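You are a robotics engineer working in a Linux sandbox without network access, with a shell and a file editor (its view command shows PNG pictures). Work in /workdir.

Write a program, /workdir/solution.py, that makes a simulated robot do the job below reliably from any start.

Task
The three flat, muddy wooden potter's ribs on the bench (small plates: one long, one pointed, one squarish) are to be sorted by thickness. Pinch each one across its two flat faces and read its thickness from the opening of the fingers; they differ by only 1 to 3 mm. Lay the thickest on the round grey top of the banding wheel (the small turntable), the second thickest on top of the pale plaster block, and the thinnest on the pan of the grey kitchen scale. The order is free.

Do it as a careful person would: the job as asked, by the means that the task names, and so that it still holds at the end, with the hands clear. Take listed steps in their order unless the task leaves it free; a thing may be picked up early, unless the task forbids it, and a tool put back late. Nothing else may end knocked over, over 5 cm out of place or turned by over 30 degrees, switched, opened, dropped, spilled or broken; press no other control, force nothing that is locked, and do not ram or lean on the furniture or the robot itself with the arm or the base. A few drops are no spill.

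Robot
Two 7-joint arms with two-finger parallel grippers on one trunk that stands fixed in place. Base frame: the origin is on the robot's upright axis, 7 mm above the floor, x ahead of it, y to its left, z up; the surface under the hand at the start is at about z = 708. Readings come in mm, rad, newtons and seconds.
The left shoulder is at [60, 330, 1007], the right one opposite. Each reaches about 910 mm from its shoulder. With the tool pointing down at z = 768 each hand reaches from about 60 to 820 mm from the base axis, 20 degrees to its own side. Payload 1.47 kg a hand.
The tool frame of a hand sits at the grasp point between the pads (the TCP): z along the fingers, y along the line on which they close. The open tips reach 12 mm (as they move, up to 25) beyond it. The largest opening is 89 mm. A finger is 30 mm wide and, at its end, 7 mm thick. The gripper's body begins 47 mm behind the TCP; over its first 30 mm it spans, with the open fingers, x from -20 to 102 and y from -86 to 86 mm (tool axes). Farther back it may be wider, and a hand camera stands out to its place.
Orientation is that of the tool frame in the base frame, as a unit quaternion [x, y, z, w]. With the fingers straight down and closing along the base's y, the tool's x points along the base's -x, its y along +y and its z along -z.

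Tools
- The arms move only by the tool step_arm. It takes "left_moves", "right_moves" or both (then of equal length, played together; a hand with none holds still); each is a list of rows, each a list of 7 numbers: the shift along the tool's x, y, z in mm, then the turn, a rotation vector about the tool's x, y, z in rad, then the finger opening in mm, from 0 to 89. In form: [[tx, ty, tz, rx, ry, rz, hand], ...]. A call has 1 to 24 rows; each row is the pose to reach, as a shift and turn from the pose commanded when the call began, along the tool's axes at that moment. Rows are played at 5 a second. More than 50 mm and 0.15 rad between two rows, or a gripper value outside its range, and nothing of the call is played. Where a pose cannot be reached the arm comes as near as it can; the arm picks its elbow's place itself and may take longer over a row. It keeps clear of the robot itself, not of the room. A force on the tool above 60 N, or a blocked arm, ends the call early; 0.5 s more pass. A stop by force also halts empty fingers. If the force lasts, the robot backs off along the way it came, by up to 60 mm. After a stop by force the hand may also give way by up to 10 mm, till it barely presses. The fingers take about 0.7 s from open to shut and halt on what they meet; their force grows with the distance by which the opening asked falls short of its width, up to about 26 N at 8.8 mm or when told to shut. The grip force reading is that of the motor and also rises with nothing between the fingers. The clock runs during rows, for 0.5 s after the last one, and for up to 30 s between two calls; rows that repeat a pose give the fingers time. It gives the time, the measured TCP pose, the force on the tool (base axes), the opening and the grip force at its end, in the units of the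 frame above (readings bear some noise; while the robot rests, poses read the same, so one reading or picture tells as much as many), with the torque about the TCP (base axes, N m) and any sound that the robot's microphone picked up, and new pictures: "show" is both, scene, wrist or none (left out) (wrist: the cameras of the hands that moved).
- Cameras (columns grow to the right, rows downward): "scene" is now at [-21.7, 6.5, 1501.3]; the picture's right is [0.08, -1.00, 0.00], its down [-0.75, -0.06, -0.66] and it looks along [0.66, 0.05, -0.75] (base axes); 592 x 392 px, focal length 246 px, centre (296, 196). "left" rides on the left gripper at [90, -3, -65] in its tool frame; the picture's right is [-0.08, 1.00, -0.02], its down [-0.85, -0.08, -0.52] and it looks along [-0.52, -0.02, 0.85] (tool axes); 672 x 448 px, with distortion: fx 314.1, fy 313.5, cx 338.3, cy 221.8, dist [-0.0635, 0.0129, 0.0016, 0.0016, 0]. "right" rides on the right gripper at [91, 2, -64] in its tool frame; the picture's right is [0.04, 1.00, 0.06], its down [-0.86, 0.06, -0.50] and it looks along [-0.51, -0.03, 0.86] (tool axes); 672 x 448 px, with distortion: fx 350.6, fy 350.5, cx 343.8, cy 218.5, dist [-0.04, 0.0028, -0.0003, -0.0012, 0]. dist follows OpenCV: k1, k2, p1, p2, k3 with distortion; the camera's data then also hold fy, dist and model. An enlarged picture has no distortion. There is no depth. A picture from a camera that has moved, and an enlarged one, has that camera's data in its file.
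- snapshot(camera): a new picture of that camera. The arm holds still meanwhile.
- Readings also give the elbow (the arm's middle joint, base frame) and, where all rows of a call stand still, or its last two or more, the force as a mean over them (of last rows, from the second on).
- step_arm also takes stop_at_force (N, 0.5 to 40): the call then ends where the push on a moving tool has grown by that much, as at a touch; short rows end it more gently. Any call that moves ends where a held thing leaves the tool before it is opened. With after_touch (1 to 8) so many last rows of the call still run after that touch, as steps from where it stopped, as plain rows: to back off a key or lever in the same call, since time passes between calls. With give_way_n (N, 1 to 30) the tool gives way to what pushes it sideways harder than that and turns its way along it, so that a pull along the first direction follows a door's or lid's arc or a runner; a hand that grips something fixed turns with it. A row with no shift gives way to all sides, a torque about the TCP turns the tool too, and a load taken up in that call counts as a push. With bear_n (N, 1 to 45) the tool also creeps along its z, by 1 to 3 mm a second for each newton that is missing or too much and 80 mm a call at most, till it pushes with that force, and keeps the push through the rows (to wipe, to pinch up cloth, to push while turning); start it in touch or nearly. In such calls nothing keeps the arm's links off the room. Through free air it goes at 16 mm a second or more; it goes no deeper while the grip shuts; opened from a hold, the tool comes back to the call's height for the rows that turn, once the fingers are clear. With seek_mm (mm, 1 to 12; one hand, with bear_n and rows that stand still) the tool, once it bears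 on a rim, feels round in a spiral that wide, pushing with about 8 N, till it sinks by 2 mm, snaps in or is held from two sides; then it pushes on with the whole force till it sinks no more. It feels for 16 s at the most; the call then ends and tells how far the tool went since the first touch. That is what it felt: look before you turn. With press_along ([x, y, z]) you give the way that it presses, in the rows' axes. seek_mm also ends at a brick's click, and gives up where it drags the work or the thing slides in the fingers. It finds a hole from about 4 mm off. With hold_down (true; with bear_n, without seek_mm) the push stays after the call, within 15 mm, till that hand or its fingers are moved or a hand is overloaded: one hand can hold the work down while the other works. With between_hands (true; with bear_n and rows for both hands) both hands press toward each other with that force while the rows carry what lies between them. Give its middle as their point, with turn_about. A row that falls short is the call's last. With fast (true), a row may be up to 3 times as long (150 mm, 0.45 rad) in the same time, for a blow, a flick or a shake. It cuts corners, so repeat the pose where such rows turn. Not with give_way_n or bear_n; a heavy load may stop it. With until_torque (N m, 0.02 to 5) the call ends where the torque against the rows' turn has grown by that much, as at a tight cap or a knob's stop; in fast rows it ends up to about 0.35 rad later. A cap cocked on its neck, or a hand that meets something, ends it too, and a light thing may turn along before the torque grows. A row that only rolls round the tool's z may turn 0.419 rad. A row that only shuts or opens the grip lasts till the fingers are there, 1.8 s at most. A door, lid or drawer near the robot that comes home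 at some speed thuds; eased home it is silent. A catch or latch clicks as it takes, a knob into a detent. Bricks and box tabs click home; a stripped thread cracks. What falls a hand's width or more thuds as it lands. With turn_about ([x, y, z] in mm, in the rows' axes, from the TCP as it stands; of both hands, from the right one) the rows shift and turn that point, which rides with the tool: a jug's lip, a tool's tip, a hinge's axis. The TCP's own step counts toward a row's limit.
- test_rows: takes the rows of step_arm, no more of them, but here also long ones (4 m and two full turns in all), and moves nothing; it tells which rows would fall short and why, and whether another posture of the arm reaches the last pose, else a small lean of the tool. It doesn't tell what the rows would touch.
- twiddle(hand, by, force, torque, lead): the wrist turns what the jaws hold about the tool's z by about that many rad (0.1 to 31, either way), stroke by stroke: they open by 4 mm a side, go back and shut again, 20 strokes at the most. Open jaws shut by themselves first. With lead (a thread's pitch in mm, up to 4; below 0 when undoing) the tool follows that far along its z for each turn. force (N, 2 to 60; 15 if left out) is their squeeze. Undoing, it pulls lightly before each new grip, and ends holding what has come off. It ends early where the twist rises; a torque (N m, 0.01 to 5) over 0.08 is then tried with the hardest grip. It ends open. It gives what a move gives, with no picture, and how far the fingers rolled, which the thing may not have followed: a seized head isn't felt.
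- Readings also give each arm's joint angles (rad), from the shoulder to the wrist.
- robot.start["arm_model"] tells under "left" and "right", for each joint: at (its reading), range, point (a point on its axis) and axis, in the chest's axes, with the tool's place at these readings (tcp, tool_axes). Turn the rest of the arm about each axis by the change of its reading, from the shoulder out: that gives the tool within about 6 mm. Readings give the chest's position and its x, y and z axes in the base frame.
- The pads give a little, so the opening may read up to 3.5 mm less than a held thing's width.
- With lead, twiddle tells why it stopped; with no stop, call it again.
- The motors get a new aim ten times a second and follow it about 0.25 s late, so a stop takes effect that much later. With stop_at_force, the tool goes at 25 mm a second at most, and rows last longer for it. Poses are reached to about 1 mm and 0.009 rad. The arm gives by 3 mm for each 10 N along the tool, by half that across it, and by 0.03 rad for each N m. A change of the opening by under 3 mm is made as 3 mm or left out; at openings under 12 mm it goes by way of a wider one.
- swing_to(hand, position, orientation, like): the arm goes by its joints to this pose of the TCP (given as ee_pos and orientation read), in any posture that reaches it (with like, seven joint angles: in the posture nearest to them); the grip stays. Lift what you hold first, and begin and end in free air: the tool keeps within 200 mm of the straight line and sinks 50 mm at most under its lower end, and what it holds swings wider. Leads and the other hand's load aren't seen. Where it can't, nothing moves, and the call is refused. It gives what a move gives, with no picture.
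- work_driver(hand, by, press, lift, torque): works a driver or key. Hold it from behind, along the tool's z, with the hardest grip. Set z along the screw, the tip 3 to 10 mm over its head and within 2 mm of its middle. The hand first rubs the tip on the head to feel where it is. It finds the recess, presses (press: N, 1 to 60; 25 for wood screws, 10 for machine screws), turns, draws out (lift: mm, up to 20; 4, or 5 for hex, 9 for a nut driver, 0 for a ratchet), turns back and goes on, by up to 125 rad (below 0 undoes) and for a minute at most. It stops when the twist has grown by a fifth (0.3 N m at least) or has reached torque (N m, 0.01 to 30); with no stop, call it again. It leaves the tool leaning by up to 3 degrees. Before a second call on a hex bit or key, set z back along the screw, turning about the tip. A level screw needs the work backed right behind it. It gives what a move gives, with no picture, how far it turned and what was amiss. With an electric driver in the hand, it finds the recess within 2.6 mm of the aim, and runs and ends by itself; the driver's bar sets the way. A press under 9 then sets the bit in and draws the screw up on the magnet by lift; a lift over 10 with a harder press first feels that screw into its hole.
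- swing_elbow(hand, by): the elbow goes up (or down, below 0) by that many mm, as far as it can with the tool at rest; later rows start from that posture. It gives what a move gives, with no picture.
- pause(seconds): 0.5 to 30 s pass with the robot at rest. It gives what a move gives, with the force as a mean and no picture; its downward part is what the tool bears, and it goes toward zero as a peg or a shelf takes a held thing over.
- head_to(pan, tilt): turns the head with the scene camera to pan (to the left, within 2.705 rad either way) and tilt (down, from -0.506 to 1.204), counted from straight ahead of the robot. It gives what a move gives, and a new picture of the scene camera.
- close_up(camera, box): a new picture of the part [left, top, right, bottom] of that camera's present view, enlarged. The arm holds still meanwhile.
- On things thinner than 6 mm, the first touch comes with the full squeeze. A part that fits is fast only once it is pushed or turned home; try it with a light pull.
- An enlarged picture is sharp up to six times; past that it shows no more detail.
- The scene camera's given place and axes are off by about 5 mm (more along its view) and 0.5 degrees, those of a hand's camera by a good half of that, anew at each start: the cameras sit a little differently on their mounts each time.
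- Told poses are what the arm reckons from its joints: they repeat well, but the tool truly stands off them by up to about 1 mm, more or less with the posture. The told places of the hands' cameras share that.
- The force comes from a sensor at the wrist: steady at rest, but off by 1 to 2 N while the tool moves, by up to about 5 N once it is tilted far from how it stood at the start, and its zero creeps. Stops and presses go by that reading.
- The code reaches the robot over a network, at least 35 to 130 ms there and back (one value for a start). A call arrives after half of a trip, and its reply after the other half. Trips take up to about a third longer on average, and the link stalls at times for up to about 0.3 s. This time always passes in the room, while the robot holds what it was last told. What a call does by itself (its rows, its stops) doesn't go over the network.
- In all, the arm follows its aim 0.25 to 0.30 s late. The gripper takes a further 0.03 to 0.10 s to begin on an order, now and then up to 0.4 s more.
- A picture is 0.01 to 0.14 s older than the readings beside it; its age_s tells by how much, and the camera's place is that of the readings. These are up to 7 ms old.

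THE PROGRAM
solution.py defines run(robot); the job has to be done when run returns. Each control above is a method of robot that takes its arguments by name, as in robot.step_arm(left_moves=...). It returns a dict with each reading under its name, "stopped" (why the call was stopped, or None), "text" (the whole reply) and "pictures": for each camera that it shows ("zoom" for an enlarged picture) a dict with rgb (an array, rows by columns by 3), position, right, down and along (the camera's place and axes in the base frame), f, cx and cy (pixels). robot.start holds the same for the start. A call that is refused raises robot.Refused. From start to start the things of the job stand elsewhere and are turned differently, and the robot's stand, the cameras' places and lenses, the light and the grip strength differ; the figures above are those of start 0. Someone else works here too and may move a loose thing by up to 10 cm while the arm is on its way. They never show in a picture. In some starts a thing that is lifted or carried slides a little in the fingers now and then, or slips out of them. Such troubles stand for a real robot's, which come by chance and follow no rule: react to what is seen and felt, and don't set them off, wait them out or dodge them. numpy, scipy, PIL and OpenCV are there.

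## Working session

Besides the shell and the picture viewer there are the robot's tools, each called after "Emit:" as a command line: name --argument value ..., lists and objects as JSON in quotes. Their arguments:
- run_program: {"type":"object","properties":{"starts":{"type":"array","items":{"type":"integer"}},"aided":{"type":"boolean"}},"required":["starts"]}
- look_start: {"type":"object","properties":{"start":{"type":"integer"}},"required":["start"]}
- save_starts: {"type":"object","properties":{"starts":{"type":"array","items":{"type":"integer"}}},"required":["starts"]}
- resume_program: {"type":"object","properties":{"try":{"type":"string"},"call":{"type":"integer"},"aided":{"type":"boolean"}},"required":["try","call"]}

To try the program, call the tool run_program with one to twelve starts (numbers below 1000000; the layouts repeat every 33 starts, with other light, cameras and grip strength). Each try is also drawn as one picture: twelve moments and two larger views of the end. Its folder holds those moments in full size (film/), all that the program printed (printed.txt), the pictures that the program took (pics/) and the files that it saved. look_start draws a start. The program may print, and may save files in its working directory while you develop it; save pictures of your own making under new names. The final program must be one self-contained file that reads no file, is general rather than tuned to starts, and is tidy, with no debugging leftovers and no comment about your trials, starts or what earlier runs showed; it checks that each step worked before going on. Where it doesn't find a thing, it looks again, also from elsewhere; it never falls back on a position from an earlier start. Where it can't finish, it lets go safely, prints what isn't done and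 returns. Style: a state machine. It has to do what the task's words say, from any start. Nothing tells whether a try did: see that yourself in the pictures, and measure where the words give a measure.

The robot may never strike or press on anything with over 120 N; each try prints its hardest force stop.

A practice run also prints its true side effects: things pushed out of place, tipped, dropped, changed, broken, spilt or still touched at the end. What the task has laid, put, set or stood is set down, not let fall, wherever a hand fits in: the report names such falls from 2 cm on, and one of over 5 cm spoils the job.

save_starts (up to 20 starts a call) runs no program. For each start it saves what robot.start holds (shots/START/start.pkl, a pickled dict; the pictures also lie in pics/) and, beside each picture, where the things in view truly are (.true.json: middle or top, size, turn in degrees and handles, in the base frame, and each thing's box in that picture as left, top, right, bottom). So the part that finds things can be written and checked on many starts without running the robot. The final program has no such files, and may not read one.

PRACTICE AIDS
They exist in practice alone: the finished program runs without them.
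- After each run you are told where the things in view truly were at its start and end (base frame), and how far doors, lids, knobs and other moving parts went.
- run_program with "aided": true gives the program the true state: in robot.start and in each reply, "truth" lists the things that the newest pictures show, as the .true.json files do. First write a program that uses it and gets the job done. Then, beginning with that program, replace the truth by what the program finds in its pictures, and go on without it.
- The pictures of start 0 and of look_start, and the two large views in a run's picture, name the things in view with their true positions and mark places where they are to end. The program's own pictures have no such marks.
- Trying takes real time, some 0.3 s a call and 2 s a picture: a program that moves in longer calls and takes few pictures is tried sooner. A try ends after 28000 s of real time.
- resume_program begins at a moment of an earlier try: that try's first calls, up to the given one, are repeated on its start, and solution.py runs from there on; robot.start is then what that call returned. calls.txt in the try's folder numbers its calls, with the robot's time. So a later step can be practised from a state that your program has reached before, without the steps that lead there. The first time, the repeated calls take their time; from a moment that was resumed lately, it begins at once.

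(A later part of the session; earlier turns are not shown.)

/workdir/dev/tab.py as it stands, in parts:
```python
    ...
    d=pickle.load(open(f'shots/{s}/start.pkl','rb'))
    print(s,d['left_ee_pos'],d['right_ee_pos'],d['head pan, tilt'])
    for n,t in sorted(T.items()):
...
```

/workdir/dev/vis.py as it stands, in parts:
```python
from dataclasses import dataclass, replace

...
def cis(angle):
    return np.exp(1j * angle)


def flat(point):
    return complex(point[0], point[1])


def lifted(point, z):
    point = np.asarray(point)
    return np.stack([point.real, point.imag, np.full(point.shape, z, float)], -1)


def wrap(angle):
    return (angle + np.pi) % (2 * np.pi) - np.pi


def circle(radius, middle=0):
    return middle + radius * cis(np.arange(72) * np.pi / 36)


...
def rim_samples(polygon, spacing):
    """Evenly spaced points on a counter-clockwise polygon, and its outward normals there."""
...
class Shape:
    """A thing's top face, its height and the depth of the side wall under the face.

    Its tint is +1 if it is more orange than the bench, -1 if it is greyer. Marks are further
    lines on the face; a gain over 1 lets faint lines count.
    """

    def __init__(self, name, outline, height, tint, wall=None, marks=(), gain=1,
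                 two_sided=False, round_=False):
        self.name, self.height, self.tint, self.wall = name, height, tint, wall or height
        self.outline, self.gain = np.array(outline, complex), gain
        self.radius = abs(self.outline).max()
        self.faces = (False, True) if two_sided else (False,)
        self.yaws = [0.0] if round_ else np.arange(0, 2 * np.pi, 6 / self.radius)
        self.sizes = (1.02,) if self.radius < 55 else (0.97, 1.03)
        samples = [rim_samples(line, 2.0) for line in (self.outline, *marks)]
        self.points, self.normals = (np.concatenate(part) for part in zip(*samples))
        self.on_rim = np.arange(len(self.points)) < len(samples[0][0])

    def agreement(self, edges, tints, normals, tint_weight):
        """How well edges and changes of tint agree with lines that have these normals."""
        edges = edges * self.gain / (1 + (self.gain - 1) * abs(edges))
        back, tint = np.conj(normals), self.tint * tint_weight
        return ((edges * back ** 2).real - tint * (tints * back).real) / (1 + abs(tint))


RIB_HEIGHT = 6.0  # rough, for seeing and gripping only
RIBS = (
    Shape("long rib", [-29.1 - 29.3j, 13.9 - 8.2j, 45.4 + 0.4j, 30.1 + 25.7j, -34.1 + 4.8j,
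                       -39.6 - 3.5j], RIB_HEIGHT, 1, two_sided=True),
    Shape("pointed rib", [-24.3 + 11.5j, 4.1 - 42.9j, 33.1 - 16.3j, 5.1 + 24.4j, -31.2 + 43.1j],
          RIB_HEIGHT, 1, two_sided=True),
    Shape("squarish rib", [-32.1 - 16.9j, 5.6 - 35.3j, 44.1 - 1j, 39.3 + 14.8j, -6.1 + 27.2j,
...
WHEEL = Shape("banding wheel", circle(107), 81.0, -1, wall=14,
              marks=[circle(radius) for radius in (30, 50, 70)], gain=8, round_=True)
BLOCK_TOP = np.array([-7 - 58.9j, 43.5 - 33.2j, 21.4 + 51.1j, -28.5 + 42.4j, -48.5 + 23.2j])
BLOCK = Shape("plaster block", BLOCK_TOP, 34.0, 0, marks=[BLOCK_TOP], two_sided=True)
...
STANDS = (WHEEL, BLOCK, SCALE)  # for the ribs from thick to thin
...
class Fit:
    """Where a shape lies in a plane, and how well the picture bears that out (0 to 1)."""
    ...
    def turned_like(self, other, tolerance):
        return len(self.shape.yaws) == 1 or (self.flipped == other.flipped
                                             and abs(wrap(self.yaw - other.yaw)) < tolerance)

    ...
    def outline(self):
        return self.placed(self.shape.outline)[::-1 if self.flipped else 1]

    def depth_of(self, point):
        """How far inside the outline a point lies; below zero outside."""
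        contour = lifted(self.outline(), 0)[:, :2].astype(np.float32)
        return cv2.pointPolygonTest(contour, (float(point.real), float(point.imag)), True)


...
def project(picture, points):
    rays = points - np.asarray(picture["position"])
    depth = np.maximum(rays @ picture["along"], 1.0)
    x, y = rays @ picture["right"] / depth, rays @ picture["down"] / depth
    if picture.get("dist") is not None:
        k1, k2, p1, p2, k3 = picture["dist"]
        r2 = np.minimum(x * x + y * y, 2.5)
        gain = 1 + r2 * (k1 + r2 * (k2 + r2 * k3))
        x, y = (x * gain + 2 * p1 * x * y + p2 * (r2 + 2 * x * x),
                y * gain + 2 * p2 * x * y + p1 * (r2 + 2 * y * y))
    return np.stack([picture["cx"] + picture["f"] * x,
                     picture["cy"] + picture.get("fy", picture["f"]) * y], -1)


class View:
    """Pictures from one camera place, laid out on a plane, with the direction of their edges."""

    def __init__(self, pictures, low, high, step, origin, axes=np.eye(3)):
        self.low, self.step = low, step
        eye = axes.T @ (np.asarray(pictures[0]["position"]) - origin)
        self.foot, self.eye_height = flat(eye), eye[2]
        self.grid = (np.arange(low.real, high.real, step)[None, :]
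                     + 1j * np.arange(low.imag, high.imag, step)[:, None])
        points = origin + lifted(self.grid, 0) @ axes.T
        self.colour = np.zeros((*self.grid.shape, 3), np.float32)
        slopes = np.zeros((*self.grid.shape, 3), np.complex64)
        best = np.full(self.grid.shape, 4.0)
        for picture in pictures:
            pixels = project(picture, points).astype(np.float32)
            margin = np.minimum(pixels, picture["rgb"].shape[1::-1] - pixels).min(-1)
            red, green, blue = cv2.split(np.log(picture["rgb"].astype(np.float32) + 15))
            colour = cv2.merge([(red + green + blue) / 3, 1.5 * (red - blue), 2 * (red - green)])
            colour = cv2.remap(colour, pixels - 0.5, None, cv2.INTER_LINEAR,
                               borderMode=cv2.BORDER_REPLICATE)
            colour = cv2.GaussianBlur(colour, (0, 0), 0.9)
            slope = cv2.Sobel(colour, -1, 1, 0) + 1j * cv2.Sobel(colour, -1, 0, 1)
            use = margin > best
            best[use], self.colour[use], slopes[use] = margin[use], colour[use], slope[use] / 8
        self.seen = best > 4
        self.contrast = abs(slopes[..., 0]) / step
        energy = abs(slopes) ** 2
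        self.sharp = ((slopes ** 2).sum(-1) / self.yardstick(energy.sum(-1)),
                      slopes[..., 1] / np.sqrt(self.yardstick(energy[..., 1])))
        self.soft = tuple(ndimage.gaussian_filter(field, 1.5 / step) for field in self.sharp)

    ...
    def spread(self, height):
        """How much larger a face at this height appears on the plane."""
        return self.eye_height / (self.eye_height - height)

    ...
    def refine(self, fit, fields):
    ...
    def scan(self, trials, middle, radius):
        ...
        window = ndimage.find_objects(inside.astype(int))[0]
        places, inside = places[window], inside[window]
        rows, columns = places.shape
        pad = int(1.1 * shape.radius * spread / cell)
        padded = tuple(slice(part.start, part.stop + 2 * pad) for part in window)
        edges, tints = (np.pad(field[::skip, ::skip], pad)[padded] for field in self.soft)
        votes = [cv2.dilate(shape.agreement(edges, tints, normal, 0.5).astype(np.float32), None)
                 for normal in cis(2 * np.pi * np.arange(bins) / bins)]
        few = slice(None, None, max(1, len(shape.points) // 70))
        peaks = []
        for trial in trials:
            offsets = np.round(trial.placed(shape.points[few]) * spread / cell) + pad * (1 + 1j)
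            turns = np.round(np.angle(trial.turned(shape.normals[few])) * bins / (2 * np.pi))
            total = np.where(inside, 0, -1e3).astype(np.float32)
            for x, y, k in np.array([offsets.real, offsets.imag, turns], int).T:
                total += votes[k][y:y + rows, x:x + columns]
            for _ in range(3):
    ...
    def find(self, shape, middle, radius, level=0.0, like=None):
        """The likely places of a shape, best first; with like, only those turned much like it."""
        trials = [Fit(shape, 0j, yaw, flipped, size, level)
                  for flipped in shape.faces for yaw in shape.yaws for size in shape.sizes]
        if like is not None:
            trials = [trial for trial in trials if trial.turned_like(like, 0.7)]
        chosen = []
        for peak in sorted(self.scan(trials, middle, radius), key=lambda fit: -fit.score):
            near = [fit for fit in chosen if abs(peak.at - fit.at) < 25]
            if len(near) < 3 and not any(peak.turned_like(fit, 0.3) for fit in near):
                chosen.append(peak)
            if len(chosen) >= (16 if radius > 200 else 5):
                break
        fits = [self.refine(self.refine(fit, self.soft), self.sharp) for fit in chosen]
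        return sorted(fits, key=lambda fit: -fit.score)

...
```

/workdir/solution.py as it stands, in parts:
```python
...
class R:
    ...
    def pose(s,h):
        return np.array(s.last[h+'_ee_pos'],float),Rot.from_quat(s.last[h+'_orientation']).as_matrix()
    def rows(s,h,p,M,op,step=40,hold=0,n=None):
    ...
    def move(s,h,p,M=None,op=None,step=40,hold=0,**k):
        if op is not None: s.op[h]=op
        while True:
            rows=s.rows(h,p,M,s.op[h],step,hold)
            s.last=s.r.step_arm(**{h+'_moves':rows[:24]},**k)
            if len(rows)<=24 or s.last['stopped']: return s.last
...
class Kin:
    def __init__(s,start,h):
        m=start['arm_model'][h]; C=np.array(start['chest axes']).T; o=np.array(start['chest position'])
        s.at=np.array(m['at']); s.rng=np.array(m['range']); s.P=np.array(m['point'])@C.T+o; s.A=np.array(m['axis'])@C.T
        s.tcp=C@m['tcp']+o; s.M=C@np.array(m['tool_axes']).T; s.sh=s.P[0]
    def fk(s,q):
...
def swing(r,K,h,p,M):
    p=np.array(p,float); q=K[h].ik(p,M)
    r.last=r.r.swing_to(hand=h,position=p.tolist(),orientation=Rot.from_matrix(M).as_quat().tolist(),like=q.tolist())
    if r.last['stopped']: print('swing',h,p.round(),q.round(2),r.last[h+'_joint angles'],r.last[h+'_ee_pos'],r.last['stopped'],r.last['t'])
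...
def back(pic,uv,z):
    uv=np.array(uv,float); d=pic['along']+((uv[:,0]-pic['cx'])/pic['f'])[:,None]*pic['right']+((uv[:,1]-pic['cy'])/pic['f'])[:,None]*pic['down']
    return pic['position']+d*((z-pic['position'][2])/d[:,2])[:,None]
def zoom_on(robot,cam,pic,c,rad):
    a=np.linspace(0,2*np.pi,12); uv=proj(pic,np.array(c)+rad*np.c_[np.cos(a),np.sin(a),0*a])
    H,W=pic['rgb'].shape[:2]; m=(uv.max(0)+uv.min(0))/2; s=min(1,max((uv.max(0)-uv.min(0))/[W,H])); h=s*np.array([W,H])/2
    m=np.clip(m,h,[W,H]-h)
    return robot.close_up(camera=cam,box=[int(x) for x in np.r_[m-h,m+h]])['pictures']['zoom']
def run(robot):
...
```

```bash
cd /workdir/dev; python3 - <<'E'
s=open('vis.py').read()
s=s.replace("lines on the face; a gain over 1 lets faint lines count.","lines on the face. A ringed face is round, and its lines count however faint they are.")
s=s.replace('''marks=(), gain=1,
                 two_sided=False, round_=False):''','''marks=(), two_sided=False,
                 ringed=False):''').replace("self.outline, self.gain = np.array(outline, complex), gain","self.outline, self.ringed = np.array(outline, complex), ringed").replace("if round_ else","if ringed else")
s=s.replace("        edges = edges * self.gain / (1 + (self.gain - 1) * abs(edges))\n","        if self.ringed:\n            edges = edges / (abs(edges) + 0.01)\n")
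s=s.replace("(30, 50, 70)], gain=8, round_=True)","(15, 25, 35, 45, 55, 65, 80)], ringed=True)")
s=s.replace("        fits = [self.refine(self.refine(fit, self.soft), self.sharp) for fit in chosen]","        fine = self.soft if shape.ringed else self.sharp\n        fits = [self.refine(self.refine(fit, self.soft), fine) for fit in chosen]")
s=s.replace("len(shape.points) // 70","len(shape.points) // (300 if shape.ringed else 70)")
s='''"""Sorts three potter's ribs by thickness.

The left hand lifts each rib by its edges and hands it to the right one, which pinches it across
its flat faces and reads its opening. Then the ribs are laid, from thick to thin, on the banding
wheel, the plaster block and the kitchen scale. Things are found by their outlines.
"""
'''+s
open('vis.py','w').write(s)
E
cat > ctl.py <<'E'


# --------------------------------------------------------------------------- moving

FINGER_WIDTH = 30.0
WIDE_OPEN = 89.0
UP = np.array([0.0, 0.0, 1.0])


class Setback(Exception):
    """A step did not work out."""


def tip_length(opening):
    """How far the fingertips reach beyond the TCP."""
    return np.interp(opening, [0, 15, 30, 40, 50, 60, 70, 80, 89],
                     [24.3, 25.1, 24.8, 24.0, 22.7, 21.0, 18.6, 15.6, 11.9])


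def heading(yaw, tilt=0.0):
    """Axes with x toward yaw and raised by tilt."""
    return Rotation.from_euler("ZY", [yaw, -tilt]).as_matrix()


def downward(yaw, lean=0.0):
    """Tool axes with the fingers down and the camera toward yaw; lean raises the camera."""
    return heading(yaw, lean) * [1, -1, -1]


class Link:
    """The robot, with its newest readings and its cameras."""

    def __init__(self, robot):
        self.robot, self.readings = robot, robot.start
        self.cameras = dict(robot.start["pictures"])
        self.mounts = {side: self.pose(side) for side in ("left", "right")}

    def call(self, control, **arguments):
        try:
            reply = getattr(self.robot, control)(**arguments)
        except self.robot.Refused as refusal:
            raise Setback(f"{control} was refused: {refusal}") from None
        if "left_ee_pos" in reply:
            self.readings = reply
        return reply

    def pose(self, side):
        return (np.array(self.readings[side + "_ee_pos"], float),
                Rotation.from_quat(self.readings[side + "_orientation"]).as_matrix())

    def turn_head(self, pan, tilt):
        self.cameras["scene"] = self.call("head_to", pan=pan, tilt=tilt)["pictures"]["scene"]

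    def camera(self, name):
        """A camera's data as it stands now."""
        camera = self.cameras[name]
        if name not in self.mounts:
            return camera
        (then, axes_then), (now, axes_now) = self.mounts[name], self.pose(name)
        turn = axes_now @ axes_then.T
        return {**camera, "position": now + turn @ (camera["position"] - then),
                **{key: turn @ camera[key] for key in ("right", "down", "along")}}

    def picture_of(self, name, points):
        """An enlarged picture that holds these points, as far as the camera sees them."""
        camera = self.camera(name)
        size = np.array(camera["rgb"].shape[1::-1])
        pixels = np.clip(project(camera, points), 0, size)
        half = size / 2 * np.clip((np.ptp(pixels, axis=0) / size).max(), 0.17, 1.0)
        middle = np.clip((pixels.min(0) + pixels.max(0)) / 2, half, size - half)
        box = [int(value) for value in (*(middle - half), *(middle + half))]
        return self.call("close_up", camera=name, box=box)["pictures"]["zoom"]

    def view(self, name, middle, radius, origin, axes=np.eye(3)):
        """A new view of a circle in a plane."""
        picture = self.picture_of(name, origin + lifted(circle(radius, middle), 0) @ axes.T)
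        corner = (radius + 10) * (1 + 1j)
        return View([picture], middle - corner, middle + corner, 0.5 if radius < 140 else 1.0,
                    origin, axes)


class Arm:
    """One arm: what it can reach, and its moves."""

    def __init__(self, link, side):
        self.link, self.side = link, side
        start = link.robot.start
        model = {key: np.array(value) for key, value in start["arm_model"][side].items()}
        chest, chest_axes = np.array(start["chest position"]), np.array(start["chest axes"])
        self.rest, self.limits = model["at"], model["range"].T
        self.pivots, self.hinges = chest + model["point"] @ chest_axes, model["axis"] @ chest_axes
        self.tool = chest + model["tcp"] @ chest_axes, (model["tool_axes"] @ chest_axes).T
        self.shoulder = flat(self.pivots[0])
        self.asked = WIDE_OPEN

    def pose(self):
        return self.link.pose(self.side)

    def opening(self):
        return self.link.readings[self.side + "_opening"]

    def bearing(self, point):
        return np.angle(point - self.shoulder)

    def forward(self, joints):
        """The tool's pose at these joint angles, and its Jacobian (lengths in units of 300 mm)."""
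        turn, shift, pivots, hinges = np.eye(3), np.zeros(3), [], []
        steps = Rotation.from_rotvec(self.hinges * (joints - self.rest)[:, None]).as_matrix()
        for pivot, hinge, step in zip(self.pivots, self.hinges, steps):
            pivots.append(turn @ pivot + shift)
            hinges.append(turn @ hinge)
            turn, shift = turn @ step, shift + turn @ (pivot - step @ pivot)
        position = turn @ self.tool[0] + shift
        jacobian = np.hstack([np.cross(hinges, position - pivots) / 300, hinges]).T
        return position, turn @ self.tool[1], jacobian

    def posture(self, position, axes):
        """Joint angles that reach a pose with the elbow up and room to spare, or None."""
        swivel = self.bearing(flat(position - 250 * axes[:, 2])) * self.hinges[0, 2]
        joints, free = np.array([swivel, 0, 0, 1.6, 0, 1.4, 0]), [0, 1, 3, 4, 5, 6]
        _, now, jacobian = self.forward(joints)
        joints[6] = np.arctan2(np.cross(now[:, 0], axes[:, 0]) @ jacobian[3:, 6],
                               now[:, 0] @ axes[:, 0])
        for _ in range(40):
            place, now, jacobian = self.forward(joints)
            error = np.r_[(position - place) / 300, Rotation.from_matrix(axes @ now.T).as_rotvec()]
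            if np.linalg.norm(error) < 2e-3:
                joints[[4, 6]] = wrap(joints[[4, 6]])
                inside = (joints > self.limits[0] + 0.1) & (joints < self.limits[1] - 0.1)
                return joints if inside.all() and joints[3] > 0.7 else None
            part = jacobian[:, free]
            change = part.T @ np.linalg.solve(part @ part.T + 1e-3 * np.eye(6), error)
            joints[free] += change * min(1, 0.4 / abs(change).max())
        return None

    def reaches(self, *poses):
        return all(self.posture(*pose) is not None for pose in poses)

    def check_arrival(self, reply, position, axes):
        place, now = self.pose()
        if reply["stopped"]:
            raise Setback(reply["stopped"])
        if (np.linalg.norm(place - position) > 8
                or Rotation.from_matrix(now.T @ axes).magnitude() > 0.06):
            raise Setback(f"the {self.side} hand fell short of its aim")

    def swing(self, position, axes):
        """Takes the empty hand through free air to a pose, with the elbow up."""
        joints = self.posture(position, axes)
        if joints is None:
            raise Setback(f"a pose is out of the {self.side} hand's reach")
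        reply = self.link.call("swing_to", hand=self.side, position=position.tolist(),
                               orientation=Rotation.from_matrix(axes).as_quat().tolist(),
                               like=joints.tolist())
        self.check_arrival(reply, position, axes)

    def play(self, poses, **options):
        place, now = self.pose()
        rows = [[*(now.T @ (position - place)), *Rotation.from_matrix(now.T @ axes).as_rotvec(),
                 self.asked] for position, axes in poses]
        return self.link.call("step_arm", **{self.side + "_moves": np.array(rows).tolist()},
                              **options)

    def follow(self, poses, **options):
        for first in range(0, len(poses), 24):
            part = poses[first:first + 24]
            self.check_arrival(self.play(part, **options), *part[-1])

    def line(self, position, axes, stride):
        place, now = self.pose()
        turn = Rotation.from_matrix(now.T @ axes).as_rotvec()
        count = 1 + int(max(np.linalg.norm(position - place) / stride, np.linalg.norm(turn) / 0.1))
        return [(place + share * (position - place),
                 now @ Rotation.from_rotvec(share * turn).as_matrix())
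                for share in np.arange(1, count + 1) / count]

    def move(self, position, axes, stride=20, **options):
        self.follow(self.line(position, axes, stride), **options)

    def shift(self, offset, stride=20):
        position, axes = self.pose()
        self.move(position + offset, axes, stride)

    def feel(self, position, axes, force=3):
        """Moves slowly toward a pose; tells whether it touched something on the way."""
        poses = self.line(position, axes, 2.5)
        return any(self.play(poses[first:first + 24], stop_at_force=force)["stopped"]
                   for first in range(0, len(poses), 24))

    def grip(self, opening):
        self.asked = float(np.clip(opening, 0, WIDE_OPEN))
        self.play([self.pose()] * 3)
        return self.opening()


@dataclass
class Grip:
    """A hold on a rib's edges.

    The grip's frame lies in the rib's underside, between the fingertips, with x toward the camera.
    """
    arm: Arm
    lean: float
    width: float
    rib: Fit  # in the grip's frame

    def tcp(self):
        """The TCP in the grip's frame: the fingertips' lowest corners lie in its plane."""
        contact = min(FINGER_WIDTH, RIB_HEIGHT / np.tan(max(self.lean, 0.01)))
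        corner = np.array([-FINGER_WIDTH / 2, 0, tip_length(self.width)])
        return np.array([-contact / 2, 0, 0]) - downward(0, self.lean) @ corner

    def tool_pose(self, point, z, yaw, tilt=0.0):
        return lifted(point, z) + heading(yaw, tilt) @ self.tcp(), downward(yaw, tilt + self.lean)

    def frame(self):
        position, axes = self.arm.pose()
        axes = axes @ downward(0, self.lean).T
        return position - axes @ self.tcp(), axes

    def over(self, place, yaw):
        """Where the grip has to be for the rib's middle to be over a place."""
        return place - self.rib.at * cis(yaw)

    def carry(self, point, z, yaw, tilt=0.0):
        """Moves straight to a pose, turning the way round that the wrist allows."""
        origin, axes = self.frame()
        begin = np.r_[origin, wrap(np.angle(flat(axes[:, 0])) - self.arm.bearing(flat(origin))),
                      np.arcsin(axes[2, 0])]
        end = np.r_[lifted(point, z), wrap(yaw - self.arm.bearing(point)), tilt]
        count = 1 + int(np.linalg.norm((end - begin) / [20, 20, 20, 0.1, 0.1]))
        self.arm.follow([self.tool_pose(flat(way), way[2], way[3] + self.arm.bearing(flat(way)),
                                        way[4]) for way in np.linspace(begin, end, count + 1)[1:]])


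def grip_line(rib):
    """Where to hold a rib between its two most parallel edges: the point, the direction of those
    edges, and the width."""
    corners = rib.outline() - rib.at
    sides = list(zip(corners, np.roll(corners, -1)))
    options = []
    for (a, b), (c, d) in combinations(sides, 2):
        wedge = np.angle((c - d) / (b - a))
        yaw = np.angle(b - a) + wedge / 2
        xa, xb, xc, xd = (np.array([a, b, c, d]) * cis(-yaw)).real
        first, last = max(xa, xd), min(xb, xc)
        if last - first > 20:
            options.append((abs(wedge) + abs(np.clip(0, first + 10, last - 10)) / 50, yaw,
                            np.clip(0, first + 10, last - 10)))
    _, yaw, x = min(options)
    rim = rim_samples(corners * cis(-yaw), 1.0)[0]
    across = rim.imag[abs(rim.real - x) < FINGER_WIDTH / 2]
    return rib.at + complex(x, (across.min() + across.max()) / 2) * cis(yaw), yaw, np.ptp(across)


# --------------------------------------------------------------------------- the job

BENCH_ABOUT = 712.0  # until the bench has been touched
WORK_LOW, WORK_HIGH = 200 - 620j, 1120 + 620j
WORK_MIDDLE, WORK_RADIUS = 250 + 0j, 700.0
LOOK_HEIGHT, HOVER_HEIGHT, CARRY_HEIGHT = 120.0, 25.0, 48.0
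OFFER_HEIGHT, OFFER_YAW, OFFER_TILT = 65.0, np.pi / 2, -0.7
LOOK_LEAN = 0.3
PINCH_OPENING = 26.0
LIKELY, SURE = 0.5, 0.68  # scores of a fit
MOST_SETBACKS = 16


class State(Enum):
    TOUCH_BENCH = auto()
    SURVEY = auto()
    SEARCH = auto()
    PLAN = auto()
    PICK = auto()
    MEASURE = auto()
    PUT_DOWN = auto()
    DELIVER = auto()
    RECOVER = auto()
    FINISH = auto()


class Job:
    """The state machine: each state is the method of its name and returns the next state."""

    def __init__(self, robot):
        self.link = Link(robot)
        self.holder, self.gauge = self.arms = Arm(self.link, "left"), Arm(self.link, "right")
        self.bench = None      # its height
        self.places = {}       # shape: where it lies
        self.overview = None   # the head's newest view
        self.mistaken = []     # fits that a closer look did not bear out
        self.thickness = {}    # rib: the opening of the fingers across its faces
        self.misses = dict.fromkeys(RIBS, 0)
        self.setbacks = 0
        self.surveyed = False  # nothing was handled since the last survey
        self.rib = None        # the rib in work
        self.order = None      # its arm, the lean of the fingers, and the state after the pick
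        self.spot = None       # where on the bench it may be put down
        self.grip = None       # the hold on it

    def run(self):
        state = State.TOUCH_BENCH
        while state is not None:
            try:
                state = getattr(self, state.name.lower())()
            except Setback as setback:
                print(f"{state.name}: {setback}")
                self.setbacks += 1
                state = State.RECOVER if self.setbacks < MOST_SETBACKS + 3 else State.FINISH

    # ---- what is where

    def stand_for(self, rib):
        ranking = sorted(RIBS, key=lambda other: -self.thickness[other])
        return STANDS[ranking.index(rib)]

    def is_laid(self, rib):
        if len(self.thickness) < len(RIBS):
            return False
        fit, stand = self.places.get(rib), self.places.get(self.stand_for(rib))
        return (fit is not None and stand is not None and fit.level == stand.shape.height
                and abs(fit.at - stand.at) < 0.3 * stand.shape.radius + LEEWAY[stand.shape] / 2)

    def park(self, arm):
        side = np.sign(arm.shoulder.imag)
        position = arm.pivots[0] + [220, side * 240, 15]
        if np.linalg.norm(arm.pose()[0] - position) > 10:
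            arm.swing(position, downward(arm.bearing(flat(position))))

    def look_over_bench(self):
        for arm in self.arms:
            self.park(arm)
        self.link.turn_head(0.0, 0.95)
        z = self.bench or BENCH_ABOUT
        pictures = [self.link.picture_of("scene", np.array(
            [[x, side * y, z] for x in span for y in (-30, WORK_HIGH.imag)]))
            for span in ((WORK_LOW.real + 60, 620), (580, WORK_HIGH.real)) for side in (1, -1)]
        self.overview = View(pictures, WORK_LOW, WORK_HIGH, 1.0, z * UP)
        return self.overview

    def lies_free(self, fit, view):
        """Whether a rib's fit has the level of what lies in the line of sight through it."""
        stands = [self.places[shape] for shape in STANDS if shape in self.places]
        ray = (fit.at - view.foot) * view.spread(fit.level + RIB_HEIGHT)
        return fit.level == max([0.0] + [
            stand.shape.height for stand in stands
            if stand.depth_of(view.foot + ray / view.spread(stand.shape.height + RIB_HEIGHT)) > 0])

    def locate(self, view):
        """Adds to the places what a view shows of the things not yet found."""
        for shapes in (STANDS, RIBS):
            grounds = [(WORK_MIDDLE, WORK_RADIUS, 0.0)]
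            if shapes is RIBS:
                grounds += [(fit.at, shape.radius, shape.height)
                            for shape, fit in self.places.items() if shape in STANDS]
            fits = [fit for shape in shapes if shape not in self.places
                    for ground in grounds for fit in view.find(shape, *ground)
                    if fit.score > LIKELY and (shapes is STANDS or self.lies_free(fit, view))]
            for fit in sorted(fits, key=lambda fit: -fit.score):
                taken = [other for shape, other in self.places.items() if shape in shapes]
                if fit.score < SURE:
                    taken += [other for other in self.mistaken if other.shape is fit.shape]
                if fit.shape not in self.places and all(o.depth_of(fit.at) < 0 for o in taken):
                    self.places[fit.shape] = fit

    def clearance(self, points):
        """How far points on the bench are from anything but the rib in work."""
        view = self.overview
        busy = view.busy().astype(np.uint8)
        for shape, fit in sorted(self.places.items(), key=lambda item: item[0] is not self.rib):
            cells = lifted((fit.outline() - view.low) / view.step, 0)[:, :2].astype(np.int32)
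            cv2.fillPoly(busy, [cells], int(shape is not self.rib))
            if shape is self.rib:
                cv2.polylines(busy, [cells], True, 0, 40)
        cells = (np.asarray(points) - view.low) / view.step
        return ndimage.map_coordinates(ndimage.distance_transform_edt(busy == 0) * view.step,
                                       [cells.imag, cells.real], order=1)

    def free_spots(self):
        """Spots on the bench that both hands reach, the roomiest and most central first."""
        spots = (np.arange(340, 490, 15) + 1j * np.arange(-120, 220, 15)[:, None]).ravel()
        merit = np.minimum(self.clearance(spots), 90) - 0.1 * abs(spots - (420 + 30j))
        return spots[np.argsort(-merit)]

    def look_for(self, arm, fit, radius, least, turned=True):
        """Finds a thing anew with a hand's camera, near where it was."""
        shape = fit.shape
        view = self.link.view(arm.side, fit.at, shape.radius + radius, self.bench * UP)
        fits = view.find(shape, fit.at, radius, fit.level, like=None if turned else fit)
        if not fits or fits[0].score < least:
            raise Setback(f"the {shape.name} is not where it was")
        self.places[shape] = fits[0]
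        return fits[0]

    def check_grip(self):
        """Makes sure that the rib is still held, and sees how it sits in the fingers."""
        grip = self.grip
        if grip.arm.opening() < 0.6 * grip.width:
            raise Setback(f"the {self.rib.name} has left the fingers")
        grip.width = grip.arm.opening()
        view = self.link.view(grip.arm.side, 0j, 70, *grip.frame())
        fits = view.find(self.rib, 0j, 30, like=grip.rib)
        if not fits or fits[0].score < 0.4:
            raise Setback(f"the {self.rib.name} sits askew in the fingers")
        grip.rib = fits[0]

    # ---- planning

    def pick_yaws(self, arm, lean):
        """The headings with which an arm can pick up the rib in work, the best first."""
        fit = self.places[self.rib]
        point, along, width = grip_line(fit)
        grip, z = Grip(arm, lean, width, fit), self.bench + fit.level
        yaws = np.array([yaw for yaw in (along, along + np.pi) if arm.reaches(
            grip.tool_pose(point, z, yaw), grip.tool_pose(point, z + LOOK_HEIGHT, yaw))])
        if len(yaws) < 2:
            return yaws
        twist = abs(wrap(yaws - arm.bearing(point)))
        camera_room = np.minimum(self.clearance(point + 90 * cis(yaws)), 40)
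        return yaws[np.argsort(twist - camera_room / 10)]

    def laying_pose(self, grip, stand, spare=0.0):
        """The place for the rib, as near a stand's middle as the arm reaches, and the heading."""
        outward = grip.arm.bearing(stand.at)
        yaw = outward
        if stand.shape is BLOCK:  # its top is small: the rib goes lengthwise
            sides = np.roll(stand.outline(), -1) - stand.outline()
            yaw += wrap(np.angle((sides ** 2).sum()) - 2 * outward) / 2
        z = self.bench + stand.shape.height
        for short in np.arange(0, LEEWAY[stand.shape] + 1, 5):
            place = stand.at - short * cis(outward)
            point = grip.over(place + spare * cis(outward), yaw)
            if grip.arm.reaches(grip.tool_pose(point, z, yaw),
                                grip.tool_pose(point, z + HOVER_HEIGHT, yaw)):
                return place, yaw
        return None

    def couriers(self):
        """The arms and leans with which the rib in work can be laid on its stand, the best first.

        Leaning fingers reach farther, but hold less of the rib's edges.
        """
        stand, options = self.places[self.stand_for(self.rib)], []
        for arm in self.arms:
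            for lean in (0.0, 0.1, 0.2, 0.3):
                pose = self.laying_pose(Grip(arm, lean, 45, Fit(self.rib, 0j, 0)), stand, spare=10)
                if pose is not None:
                    cost = (abs(pose[0] - stand.at) + 400 * lean ** 2
                            + 0.01 * abs(stand.at - arm.shoulder))
                    options.append((cost, arm, lean))
        return [option[1:] for option in sorted(options, key=lambda option: option[0])]

    def pinch_pose(self, origin, axes, back):
        """The gauging hand's pose across the free end of the held rib, drawn back by so much."""
        rim = rim_samples(self.grip.rib.outline(), 1.0)[0]
        edge = -FINGER_WIDTH / 2 - 5
        end = rim[rim.real < edge - 4]
        if len(end) == 0 or end.real.min() > edge - 11:
            raise Setback(f"too little of the {self.rib.name} stands out of the fingers")
        middle = (end.imag.min() + end.imag.max()) / 2
        x, y, z = axes.T
        return (origin + axes @ [edge - tip_length(15) - back, middle, RIB_HEIGHT / 2],
                np.column_stack([-y, -z, x]))

    # ---- handling

    def set_down(self, place, yaw, level):
        """Lowers the held rib till it touches, lets go and rises."""
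        grip, z = self.grip, self.bench + level
        point = grip.over(place, yaw)
        grip.arm.move(*grip.tool_pose(point, z + 15, yaw), stop_at_force=5)
        goal = grip.tool_pose(point, z - 8, yaw)
        touched = grip.arm.feel(*goal)
        if touched and grip.frame()[0][2] > z + 5:  # a rib that hangs askew turns flat
            touched = grip.arm.feel(*goal, force=8)
        if not touched or grip.frame()[0][2] > z + 9:
            raise Setback(f"the {self.rib.name} did not touch down at the right height")
        self.let_go(level)

    def let_go(self, level):
        grip = self.grip
        origin, axes = grip.frame()
        yaw = np.angle(flat(axes[:, 0]))
        grip.arm.grip(grip.width + 14)
        self.grip = None
        self.places[self.rib] = replace(grip.rib, at=flat(origin) + grip.rib.at * cis(yaw),
                                        yaw=grip.rib.yaw + yaw, level=level)
        grip.arm.shift(HOVER_HEIGHT * UP, stride=8)
        grip.arm.asked = WIDE_OPEN
        inward = -cis(grip.arm.bearing(flat(origin)))
        far = np.clip(abs(flat(origin) - grip.arm.shoulder) - 600, 0, 40)
        grip.arm.shift(lifted(far * inward, LOOK_HEIGHT - HOVER_HEIGHT))

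    # ---- states

    def touch_bench(self):
        """Finds the bench's height by touching a free spot."""
        self.places = {}
        self.locate(self.look_over_bench())
        arm, spot = self.holder, self.free_spots()[0]
        axes = downward(arm.bearing(spot))
        arm.grip(30)
        arm.swing(lifted(spot, BENCH_ABOUT + 150), axes)
        arm.move(lifted(spot, BENCH_ABOUT + 55), axes, stop_at_force=5)
        if not arm.feel(lifted(spot, BENCH_ABOUT - 4), axes):
            raise Setback("the fingers did not meet the bench")
        self.bench = arm.pose()[0][2] - tip_length(arm.opening())
        arm.shift(LOOK_HEIGHT * UP)
        return State.PLAN if len(self.places) == len(RIBS + STANDS) else State.SURVEY

    def survey(self):
        """Finds all things anew with the head's camera."""
        self.places = {}
        self.locate(self.look_over_bench())
        self.surveyed = True
        return State.PLAN if len(self.places) == len(RIBS + STANDS) else State.SEARCH

    def search(self):
        """Looks with the hands' cameras for what the head has not found."""
        self.mistaken = []
        for arm in self.arms:
            for x, y in ((480, 100), (480, 400), (680, 380), (660, 120)):
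                point = complex(x, y * np.sign(arm.shoulder.imag))
                if len(self.places) < len(RIBS + STANDS):
                    arm.swing(lifted(point, self.bench + 290), downward(arm.bearing(point), 0.4))
                    self.locate(self.link.view(arm.side, point, 280, self.bench * UP))
            self.park(arm)
        return State.PLAN

    def plan(self):
        """Chooses the next rib to measure or to deliver, and the hand for it."""
        unmeasured = [rib for rib in RIBS if rib not in self.thickness]
        due = unmeasured or [rib for rib in RIBS if not self.is_laid(rib)]
        if not due:
            return State.FINISH if self.surveyed else State.SURVEY
        for self.rib in sorted(due, key=self.misses.get):
            if self.rib not in self.places:
                continue
            if unmeasured:
                orders = [(self.holder, 0.0, State.MEASURE)]
            elif self.stand_for(self.rib) in self.places:
                orders = [(arm, lean, State.DELIVER) for arm, lean in self.couriers()]
            else:
                continue
            if orders:  # failing those, a hand brings the rib to where both reach it
                orders += [(arm, lean, State.PUT_DOWN) for lean in (0.0, 0.2, 0.35)
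                           for arm in self.arms]
            for self.order in orders:
                if len(self.pick_yaws(*self.order[:2])):
                    return State.PICK
        raise Setback("what is left to do is out of sight or out of reach")

    def pick(self):
        """Looks at the rib from above, takes it by its edges and lifts it."""
        arm, lean, then = self.order
        self.surveyed = False
        self.park(self.gauge if arm is self.holder else self.holder)
        yaws, fit = self.pick_yaws(arm, lean), self.places[self.rib]
        misses = self.misses[self.rib]
        self.misses[self.rib] += 1
        yaw, z = yaws[misses // 2 % len(yaws)], self.bench + fit.level
        point, _, width = grip_line(fit)
        grip = Grip(arm, lean, width, fit)
        if arm.asked < WIDE_OPEN:
            arm.grip(WIDE_OPEN)
        arm.swing(*grip.tool_pose(point, z + LOOK_HEIGHT, yaw))
        self.mistaken.append(fit)
        fit = self.look_for(arm, fit, 60, SURE)
        self.mistaken.pop()
        for settled in (False, False, True):
            point, along, grip.width = grip_line(fit)
            yaw += wrap(2 * (along - yaw)) / 2
            arm.asked = min(grip.width + (20, 12, 8)[misses % 3], WIDE_OPEN)
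            arm.move(*grip.tool_pose(point, z + 70, yaw))
            arm.move(*grip.tool_pose(point, z + HOVER_HEIGHT, yaw), stop_at_force=5)
            before, fit = fit, self.look_for(arm, fit, 30, LIKELY, turned=False)
            if abs(fit.at - before.at) < 8 and fit.turned_like(before, 0.1):
                break
        else:
            raise Setback(f"the {self.rib.name} does not lie still")

        point, along, _ = grip_line(fit)
        yaw += wrap(2 * (along - yaw)) / 2
        grip.rib = replace(fit, at=(fit.at - point) * cis(-yaw), yaw=fit.yaw - yaw, level=0.0)
        growth = (tip_length(grip.width - 3) - tip_length(arm.asked)) * np.cos(lean)
        arm.move(*grip.tool_pose(point, z + 12, yaw))
        touched = arm.feel(*grip.tool_pose(point, z - growth - 8, yaw))
        if not touched or grip.frame()[0][2] + growth > z + 3.5 + 0.06 * fit.level:
            raise Setback(f"the fingers did not get down beside the {self.rib.name}")
        arm.shift(growth * UP)
        opening = arm.grip(0)
        if not -12 < opening - grip.width < 4:
            arm.grip(grip.width + 14)
            raise Setback(f"the fingers did not close on the {self.rib.name}")
        self.grip, grip.width = grip, opening
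        self.spot = (fit.at, yaw) if fit.level == 0 and then is not State.PUT_DOWN else None
        arm.shift(CARRY_HEIGHT * UP, stride=10)
        self.check_grip()
        self.misses[self.rib] = 0
        return then

    def measure(self):
        """Hands the rib to the other hand across its faces, reads the opening and takes it back."""
        grip, gauge, z = self.grip, self.gauge, self.bench + OFFER_HEIGHT
        axes = heading(OFFER_YAW, OFFER_TILT)
        spot = next((spot for spot in self.free_spots()
                     if grip.arm.reaches(grip.tool_pose(spot, z, OFFER_YAW, OFFER_TILT))
                     and gauge.reaches(self.pinch_pose(lifted(spot, z), axes, 0),
                                       self.pinch_pose(lifted(spot, z), axes, 150))), None)
        if spot is None:
            raise Setback("there is no place for the hands to meet")
        grip.carry(spot, self.bench + CARRY_HEIGHT, OFFER_YAW)
        grip.carry(spot, z, OFFER_YAW, OFFER_TILT)
        gauge.swing(*self.pinch_pose(*grip.frame(), 150))
        gauge.asked = PINCH_OPENING
        gauge.move(*self.pinch_pose(*grip.frame(), 65))
        self.check_grip()
        gauge.move(*self.pinch_pose(*grip.frame(), 50))
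        gauge.move(*self.pinch_pose(*grip.frame(), 0), stride=4, stop_at_force=5)
        gauge.grip(0)
        grip.arm.grip(grip.width + 12)
        readings = [self.link.call("pause", seconds=0.5)[gauge.side + "_opening"] for _ in range(3)]
        grip.arm.shift(1.5 * grip.arm.pose()[1][:, 2])
        if abs(grip.arm.grip(0) - grip.width) > 8:
            raise Setback(f"the {self.rib.name} was not taken back")
        self.clear_gauge()
        if not (0.8 < min(readings) and max(readings) < min(readings) + 0.4 < 14):
            raise Setback(f"the openings {readings} give no thickness")
        self.thickness[self.rib] = float(np.mean(readings))
        print(f"{self.rib.name}: the fingers read {self.thickness[self.rib]:.1f} mm")
        return State.PUT_DOWN

    def clear_gauge(self):
        self.gauge.grip(PINCH_OPENING)
        self.gauge.shift(-150 * self.gauge.pose()[1][:, 2])
        self.park(self.gauge)

    def put_down(self):
        """Sets the held rib down where it lay, or else on a free spot."""
        grip, z = self.grip, self.bench + CARRY_HEIGHT
        if self.spot is None:
            place = self.free_spots()[0]
            self.spot = place, grip.arm.bearing(place)
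        (place, yaw), self.spot = self.spot, None
        grip.carry(grip.over(place, yaw), max(z, grip.frame()[0][2] - 20), yaw)
        self.set_down(place, yaw, 0.0)
        return State.PLAN

    def deliver(self):
        """Carries the rib to its stand, looks where that is now, and lays the rib on it."""
        grip, stand = self.grip, self.places[self.stand_for(self.rib)]
        shape, tilt = stand.shape, LOOK_LEAN - grip.lean
        z = self.bench + shape.height
        grip.arm.shift(max(0, z + HOVER_HEIGHT - grip.frame()[0][2]) * UP)
        for _ in range(3):
            place, yaw = self.reachable_laying_pose(stand)
            grip.carry(place + min(-20, shape.radius - 110) * cis(yaw), z + LOOK_HEIGHT, yaw, tilt)
            before, stand = stand, self.look_for(grip.arm, stand, 110, 0.3, turned=False)
            if abs(stand.at - before.at) < 35:
                break
        else:
            raise Setback(f"the {shape.name} does not stand still")
        place, yaw = self.reachable_laying_pose(stand)
        grip.carry(grip.over(place, yaw), z + HOVER_HEIGHT, yaw)
        self.check_grip()
        self.set_down(*self.reachable_laying_pose(stand), shape.height)
        self.look_for(grip.arm, self.places[self.rib], 40, LIKELY)
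        return State.PLAN

    def reachable_laying_pose(self, stand):
        pose = self.laying_pose(self.grip, stand)
        if pose is None:
            raise Setback(f"the {stand.shape.name} is out of reach")
        return pose

    def recover(self):
        """Empties both hands and lifts them clear."""
        raise SystemExit

    def finish(self):
        for rib in RIBS:
            if self.is_laid(rib):
                print(f"The {rib.name} lies on the {self.stand_for(rib).name}.")
            else:
                print(f"Not done: the {rib.name} is not "
                      + ("on its place." if rib in self.thickness else "measured."))


def run(robot):
    Job(robot).run()
E
sed -i 's/^from dataclasses import dataclass, replace/from dataclasses import dataclass, replace\nfrom enum import Enum, auto\nfrom itertools import combinations/; s/^STANDS = .*/&\nLEEWAY = {WHEEL: 45.0, BLOCK: 0.0, SCALE: 25.0}  # how far from the middle a rib may be laid/' vis.py
cat > dbg.py <<'E'


# ---- development hooks
import pickle as _pk, time as _tm, traceback as _tb
_LOG=open('log.txt','w'); _V=[]; _J=[]
def _L(*a): print(*a,file=_LOG,flush=True)
def _f(f): return '%s(%.1f,%.1f) yaw%.0f%s sz%.2f lv%.0f s%.2f'%(f.shape.name[:5],f.at.real,f.at.imag,np.degrees(wrap(f.yaw)),'F' if f.flipped else '',f.size,f.level,f.score)
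_call=Link.call; _n=[0]; _T={}
def _c(self,control,**k):
    r=_call(self,control,**k); _n[0]+=1
    h=k.get('hand') or ('left' if 'left_moves' in k else 'right')
    if 'left_ee_pos' in r:
        _L('  #%d %.1f %s %s'%(_n[0],r['t'],control,h[0]),r[h+'_ee_pos'],'op',r[h+'_opening'],'F',r[h+'_force'],'g',r[h+'_grip_force'],'q3 %.2f q7 %.2f'%(r[h+'_joint angles'][2],r[h+'_joint angles'][6]),(r['stopped'] or '')[:110],[ (a,b) for a,b in r.items() if 'sound' in a or 'hear' in a] or '')
    for t in r.get('truth',[]):
        if 'rib' in t['name'] or 'block' in t['name']:
            v=(t.get('centre'),t.get('yaw'),t.get('tilt'))
            if _T.get(t['name'])!=v: _T[t['name']]=v; _L('     TRUE',t['name'][:6],*v)
    return r
Link.call=_c
_vi=View.__init__
def _v(self,pictures,*a):
    _vi(self,pictures,*a); self.rec=dict(n=_n[0],pics=[{**p,'rgb':cv2.imencode('.png',p['rgb'])[1]} for p in pictures],args=a,finds=[]); _V.append(self.rec)
View.__init__=_v
_fi=View.find
def _fd(self,shape,middle,radius,level=0.0,like=None):
    F=_fi(self,shape,middle,radius,level,like); d=lambda f:(f.at,f.yaw,f.flipped,f.size,f.level,f.score)
    self.rec['finds'].append((shape.name,middle,radius,level,like and d(like),[d(f) for f in F]))
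    o=[f for f in F if abs(f.at-F[0].at)>12 or not f.turned_like(F[0],.2)]
    if F and (F[0].score>.4 or len(self.rec['pics'])==1): _L('    find v%d r%d'%(len(_V)-1,radius),_f(F[0]),'next %.2f'%o[0].score if o else '')
    return F
View.find=_fd
def _w(name):
    m=getattr(Job,name)
    def g(self):
        _L('==',name,self.rib and self.rib.name,self.order and (self.order[0].side,self.order[1]),'bench',self.bench,'cpu %.0f'%_tm.process_time())
        try: r=m(self)
        except Setback as e: _L('!! SETBACK',e); raise
        if name in('survey','search','touch_bench'): _L('   places',[_f(f) for f in self.places.values()])
        return r
    setattr(Job,name,g)
for _s in State: _w(_s.name.lower())
_run=run
def run(robot):
    try: _run(robot)
    except BaseException: print(_tb.format_exc()[-700:])
    finally: _pk.dump(_V,open('views.pkl','wb'))
E
cat > ../build.sh <<'E'
cd /workdir; if [ "$1" = final ]; then cat dev/vis.py dev/ctl.py > solution.py; else cat dev/vis.py dev/ctl.py dev/dbg.py > solution.py; fi; python3 -m py_compile solution.py
E
sh ../build.sh
```

```text
(no output)
```

Emit:
run_program --starts '[0]' --aided true

```text
start 0: the program ran to its end; ended at 60 s after 30 calls; force stops 0; side effects: paddle rib tipped; paddle rib is still touched; picture: runs/006_start0/film.png
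truly, at the start (base frame, mm): long wooden rib middle [430.0, 351.0, 712.0], turned -147.0 degrees; banding wheel top [773.0, 221.0, 789.0], turned -73.0 degrees; pointed wooden rib middle [367.0, 208.0, 711.0], turned 128.0 degrees; plaster block middle [401.0, -246.0, 725.0], turned -170.0 degrees; square wooden rib middle [406.0, 21.0, 710.0], turned 43.0 degrees; kitchen scale pan top [701.0, -34.0, 726.0], turned -73.0 degrees; calliper leg middle [563.0, 271.0, 716.0], turned to 0.0 degrees (shut 0.0, open 70.0); lid callipers middle [607.0, 262.0, 711.0], turned -80.0 degrees; middle-sized clay ball middle [658.0, 440.0, 739.0]; banding wheel top middle [773.0, 221.0, 780.0], turned to -0.0 degrees (shut 0.0, open 360.0); kitchen scale tare button middle [618.0, -117.0, 727.0], slid to -0.0 (shut 0.0, open 2.0); small clay ball middle [776.0, 416.0, 736.0]; banding wheel middle [773.0, 221.0, 733.0], turned -73.0 degrees
truly, at the end (base frame, mm): long wooden rib middle [458.0, -86.0, 774.0], turned -118.0 degrees; banding wheel top [773.0, 221.0, 789.0], turned -73.0 degrees; pointed wooden rib middle [367.0, 208.0, 711.0], turned 128.0 degrees; plaster block middle [401.0, -246.0, 725.0], turned -170.0 degrees; square wooden rib middle [406.0, 21.0, 710.0], turned 43.0 degrees; kitchen scale pan top [701.0, -34.0, 726.0], turned -73.0 degrees; kitchen scale tare button middle [618.0, -117.0, 727.0], slid to -0.0 (shut 0.0, open 2.0); kitchen scale middle [684.0, -39.0, 717.0], turned -73.0 degrees; red glaze brush middle [687.0, -304.0, 714.0], turned -9.0 degrees; black slip brush middle [678.0, -368.0, 714.0], turned 7.0 degrees; calliper leg middle [563.0, 271.0, 716.0], turned to 0.0 degrees (shut 0.0, open 70.0); lid callipers middle [607.0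, 262.0, 711.0], turned -80.0 degrees; left cupboard door middle [326.0, -136.0, 389.0], turned to 0.0 degrees (shut 0.0, open 100.0); banding wheel top middle [773.0, 221.0, 780.0], turned to -0.0 degrees (shut 0.0, open 360.0); banding wheel middle [773.0, 221.0, 733.0], turned -73.0 degrees; top bench drawer middle [493.0, 314.0, 567.0], slid to 0.0 (shut 0.0, open 360.0)
truly, parts that move: calliper leg turns from 0 (shut) to 70 (open) degrees: 0 at the start, 0 to 0 on the way, 0 at the end; banding wheel top turns from 0 (shut) to 360 (open) degrees: -0 at the start, -0 to -0 on the way, -0 at the end; kitchen scale tare button slides from 0 (shut) to 2 (open) mm: -0 at the start, -0 to -0 on the way, -0 at the end; left cupboard door turns from 0 (shut) to 100 (open) degrees: 0 at the start, 0 to 0 on the way, 0 at the end; top bench drawer slides from 0 (shut) to 360 (open) mm: 0 at the start, 0 to 0 on the way, 0 at the end; middle bench drawer slides from 0 (shut) to 360 (open) mm: 0 at the start, 0 to 0 on the way, 0 at the end
MEASURE: the long rib sits askew in the fingers
Traceback (most recent call last):
  File "solution.py", line 1007, in run
    try: _run(robot)
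         ~~~~^^^^^^^
  File "solution.py", line 963, in run
    Job(robot).run()
    ~~~~~~~~~~~~~~^^
  File "solution.py", line 578, in run
    state = getattr(self, state.name.lower())()
  File "solution.py", line 999, in g
    try: r=m(self)
           ~^^^^^^
  File "solution.py", line 951, in recover
    raise SystemExit
SystemExit
```

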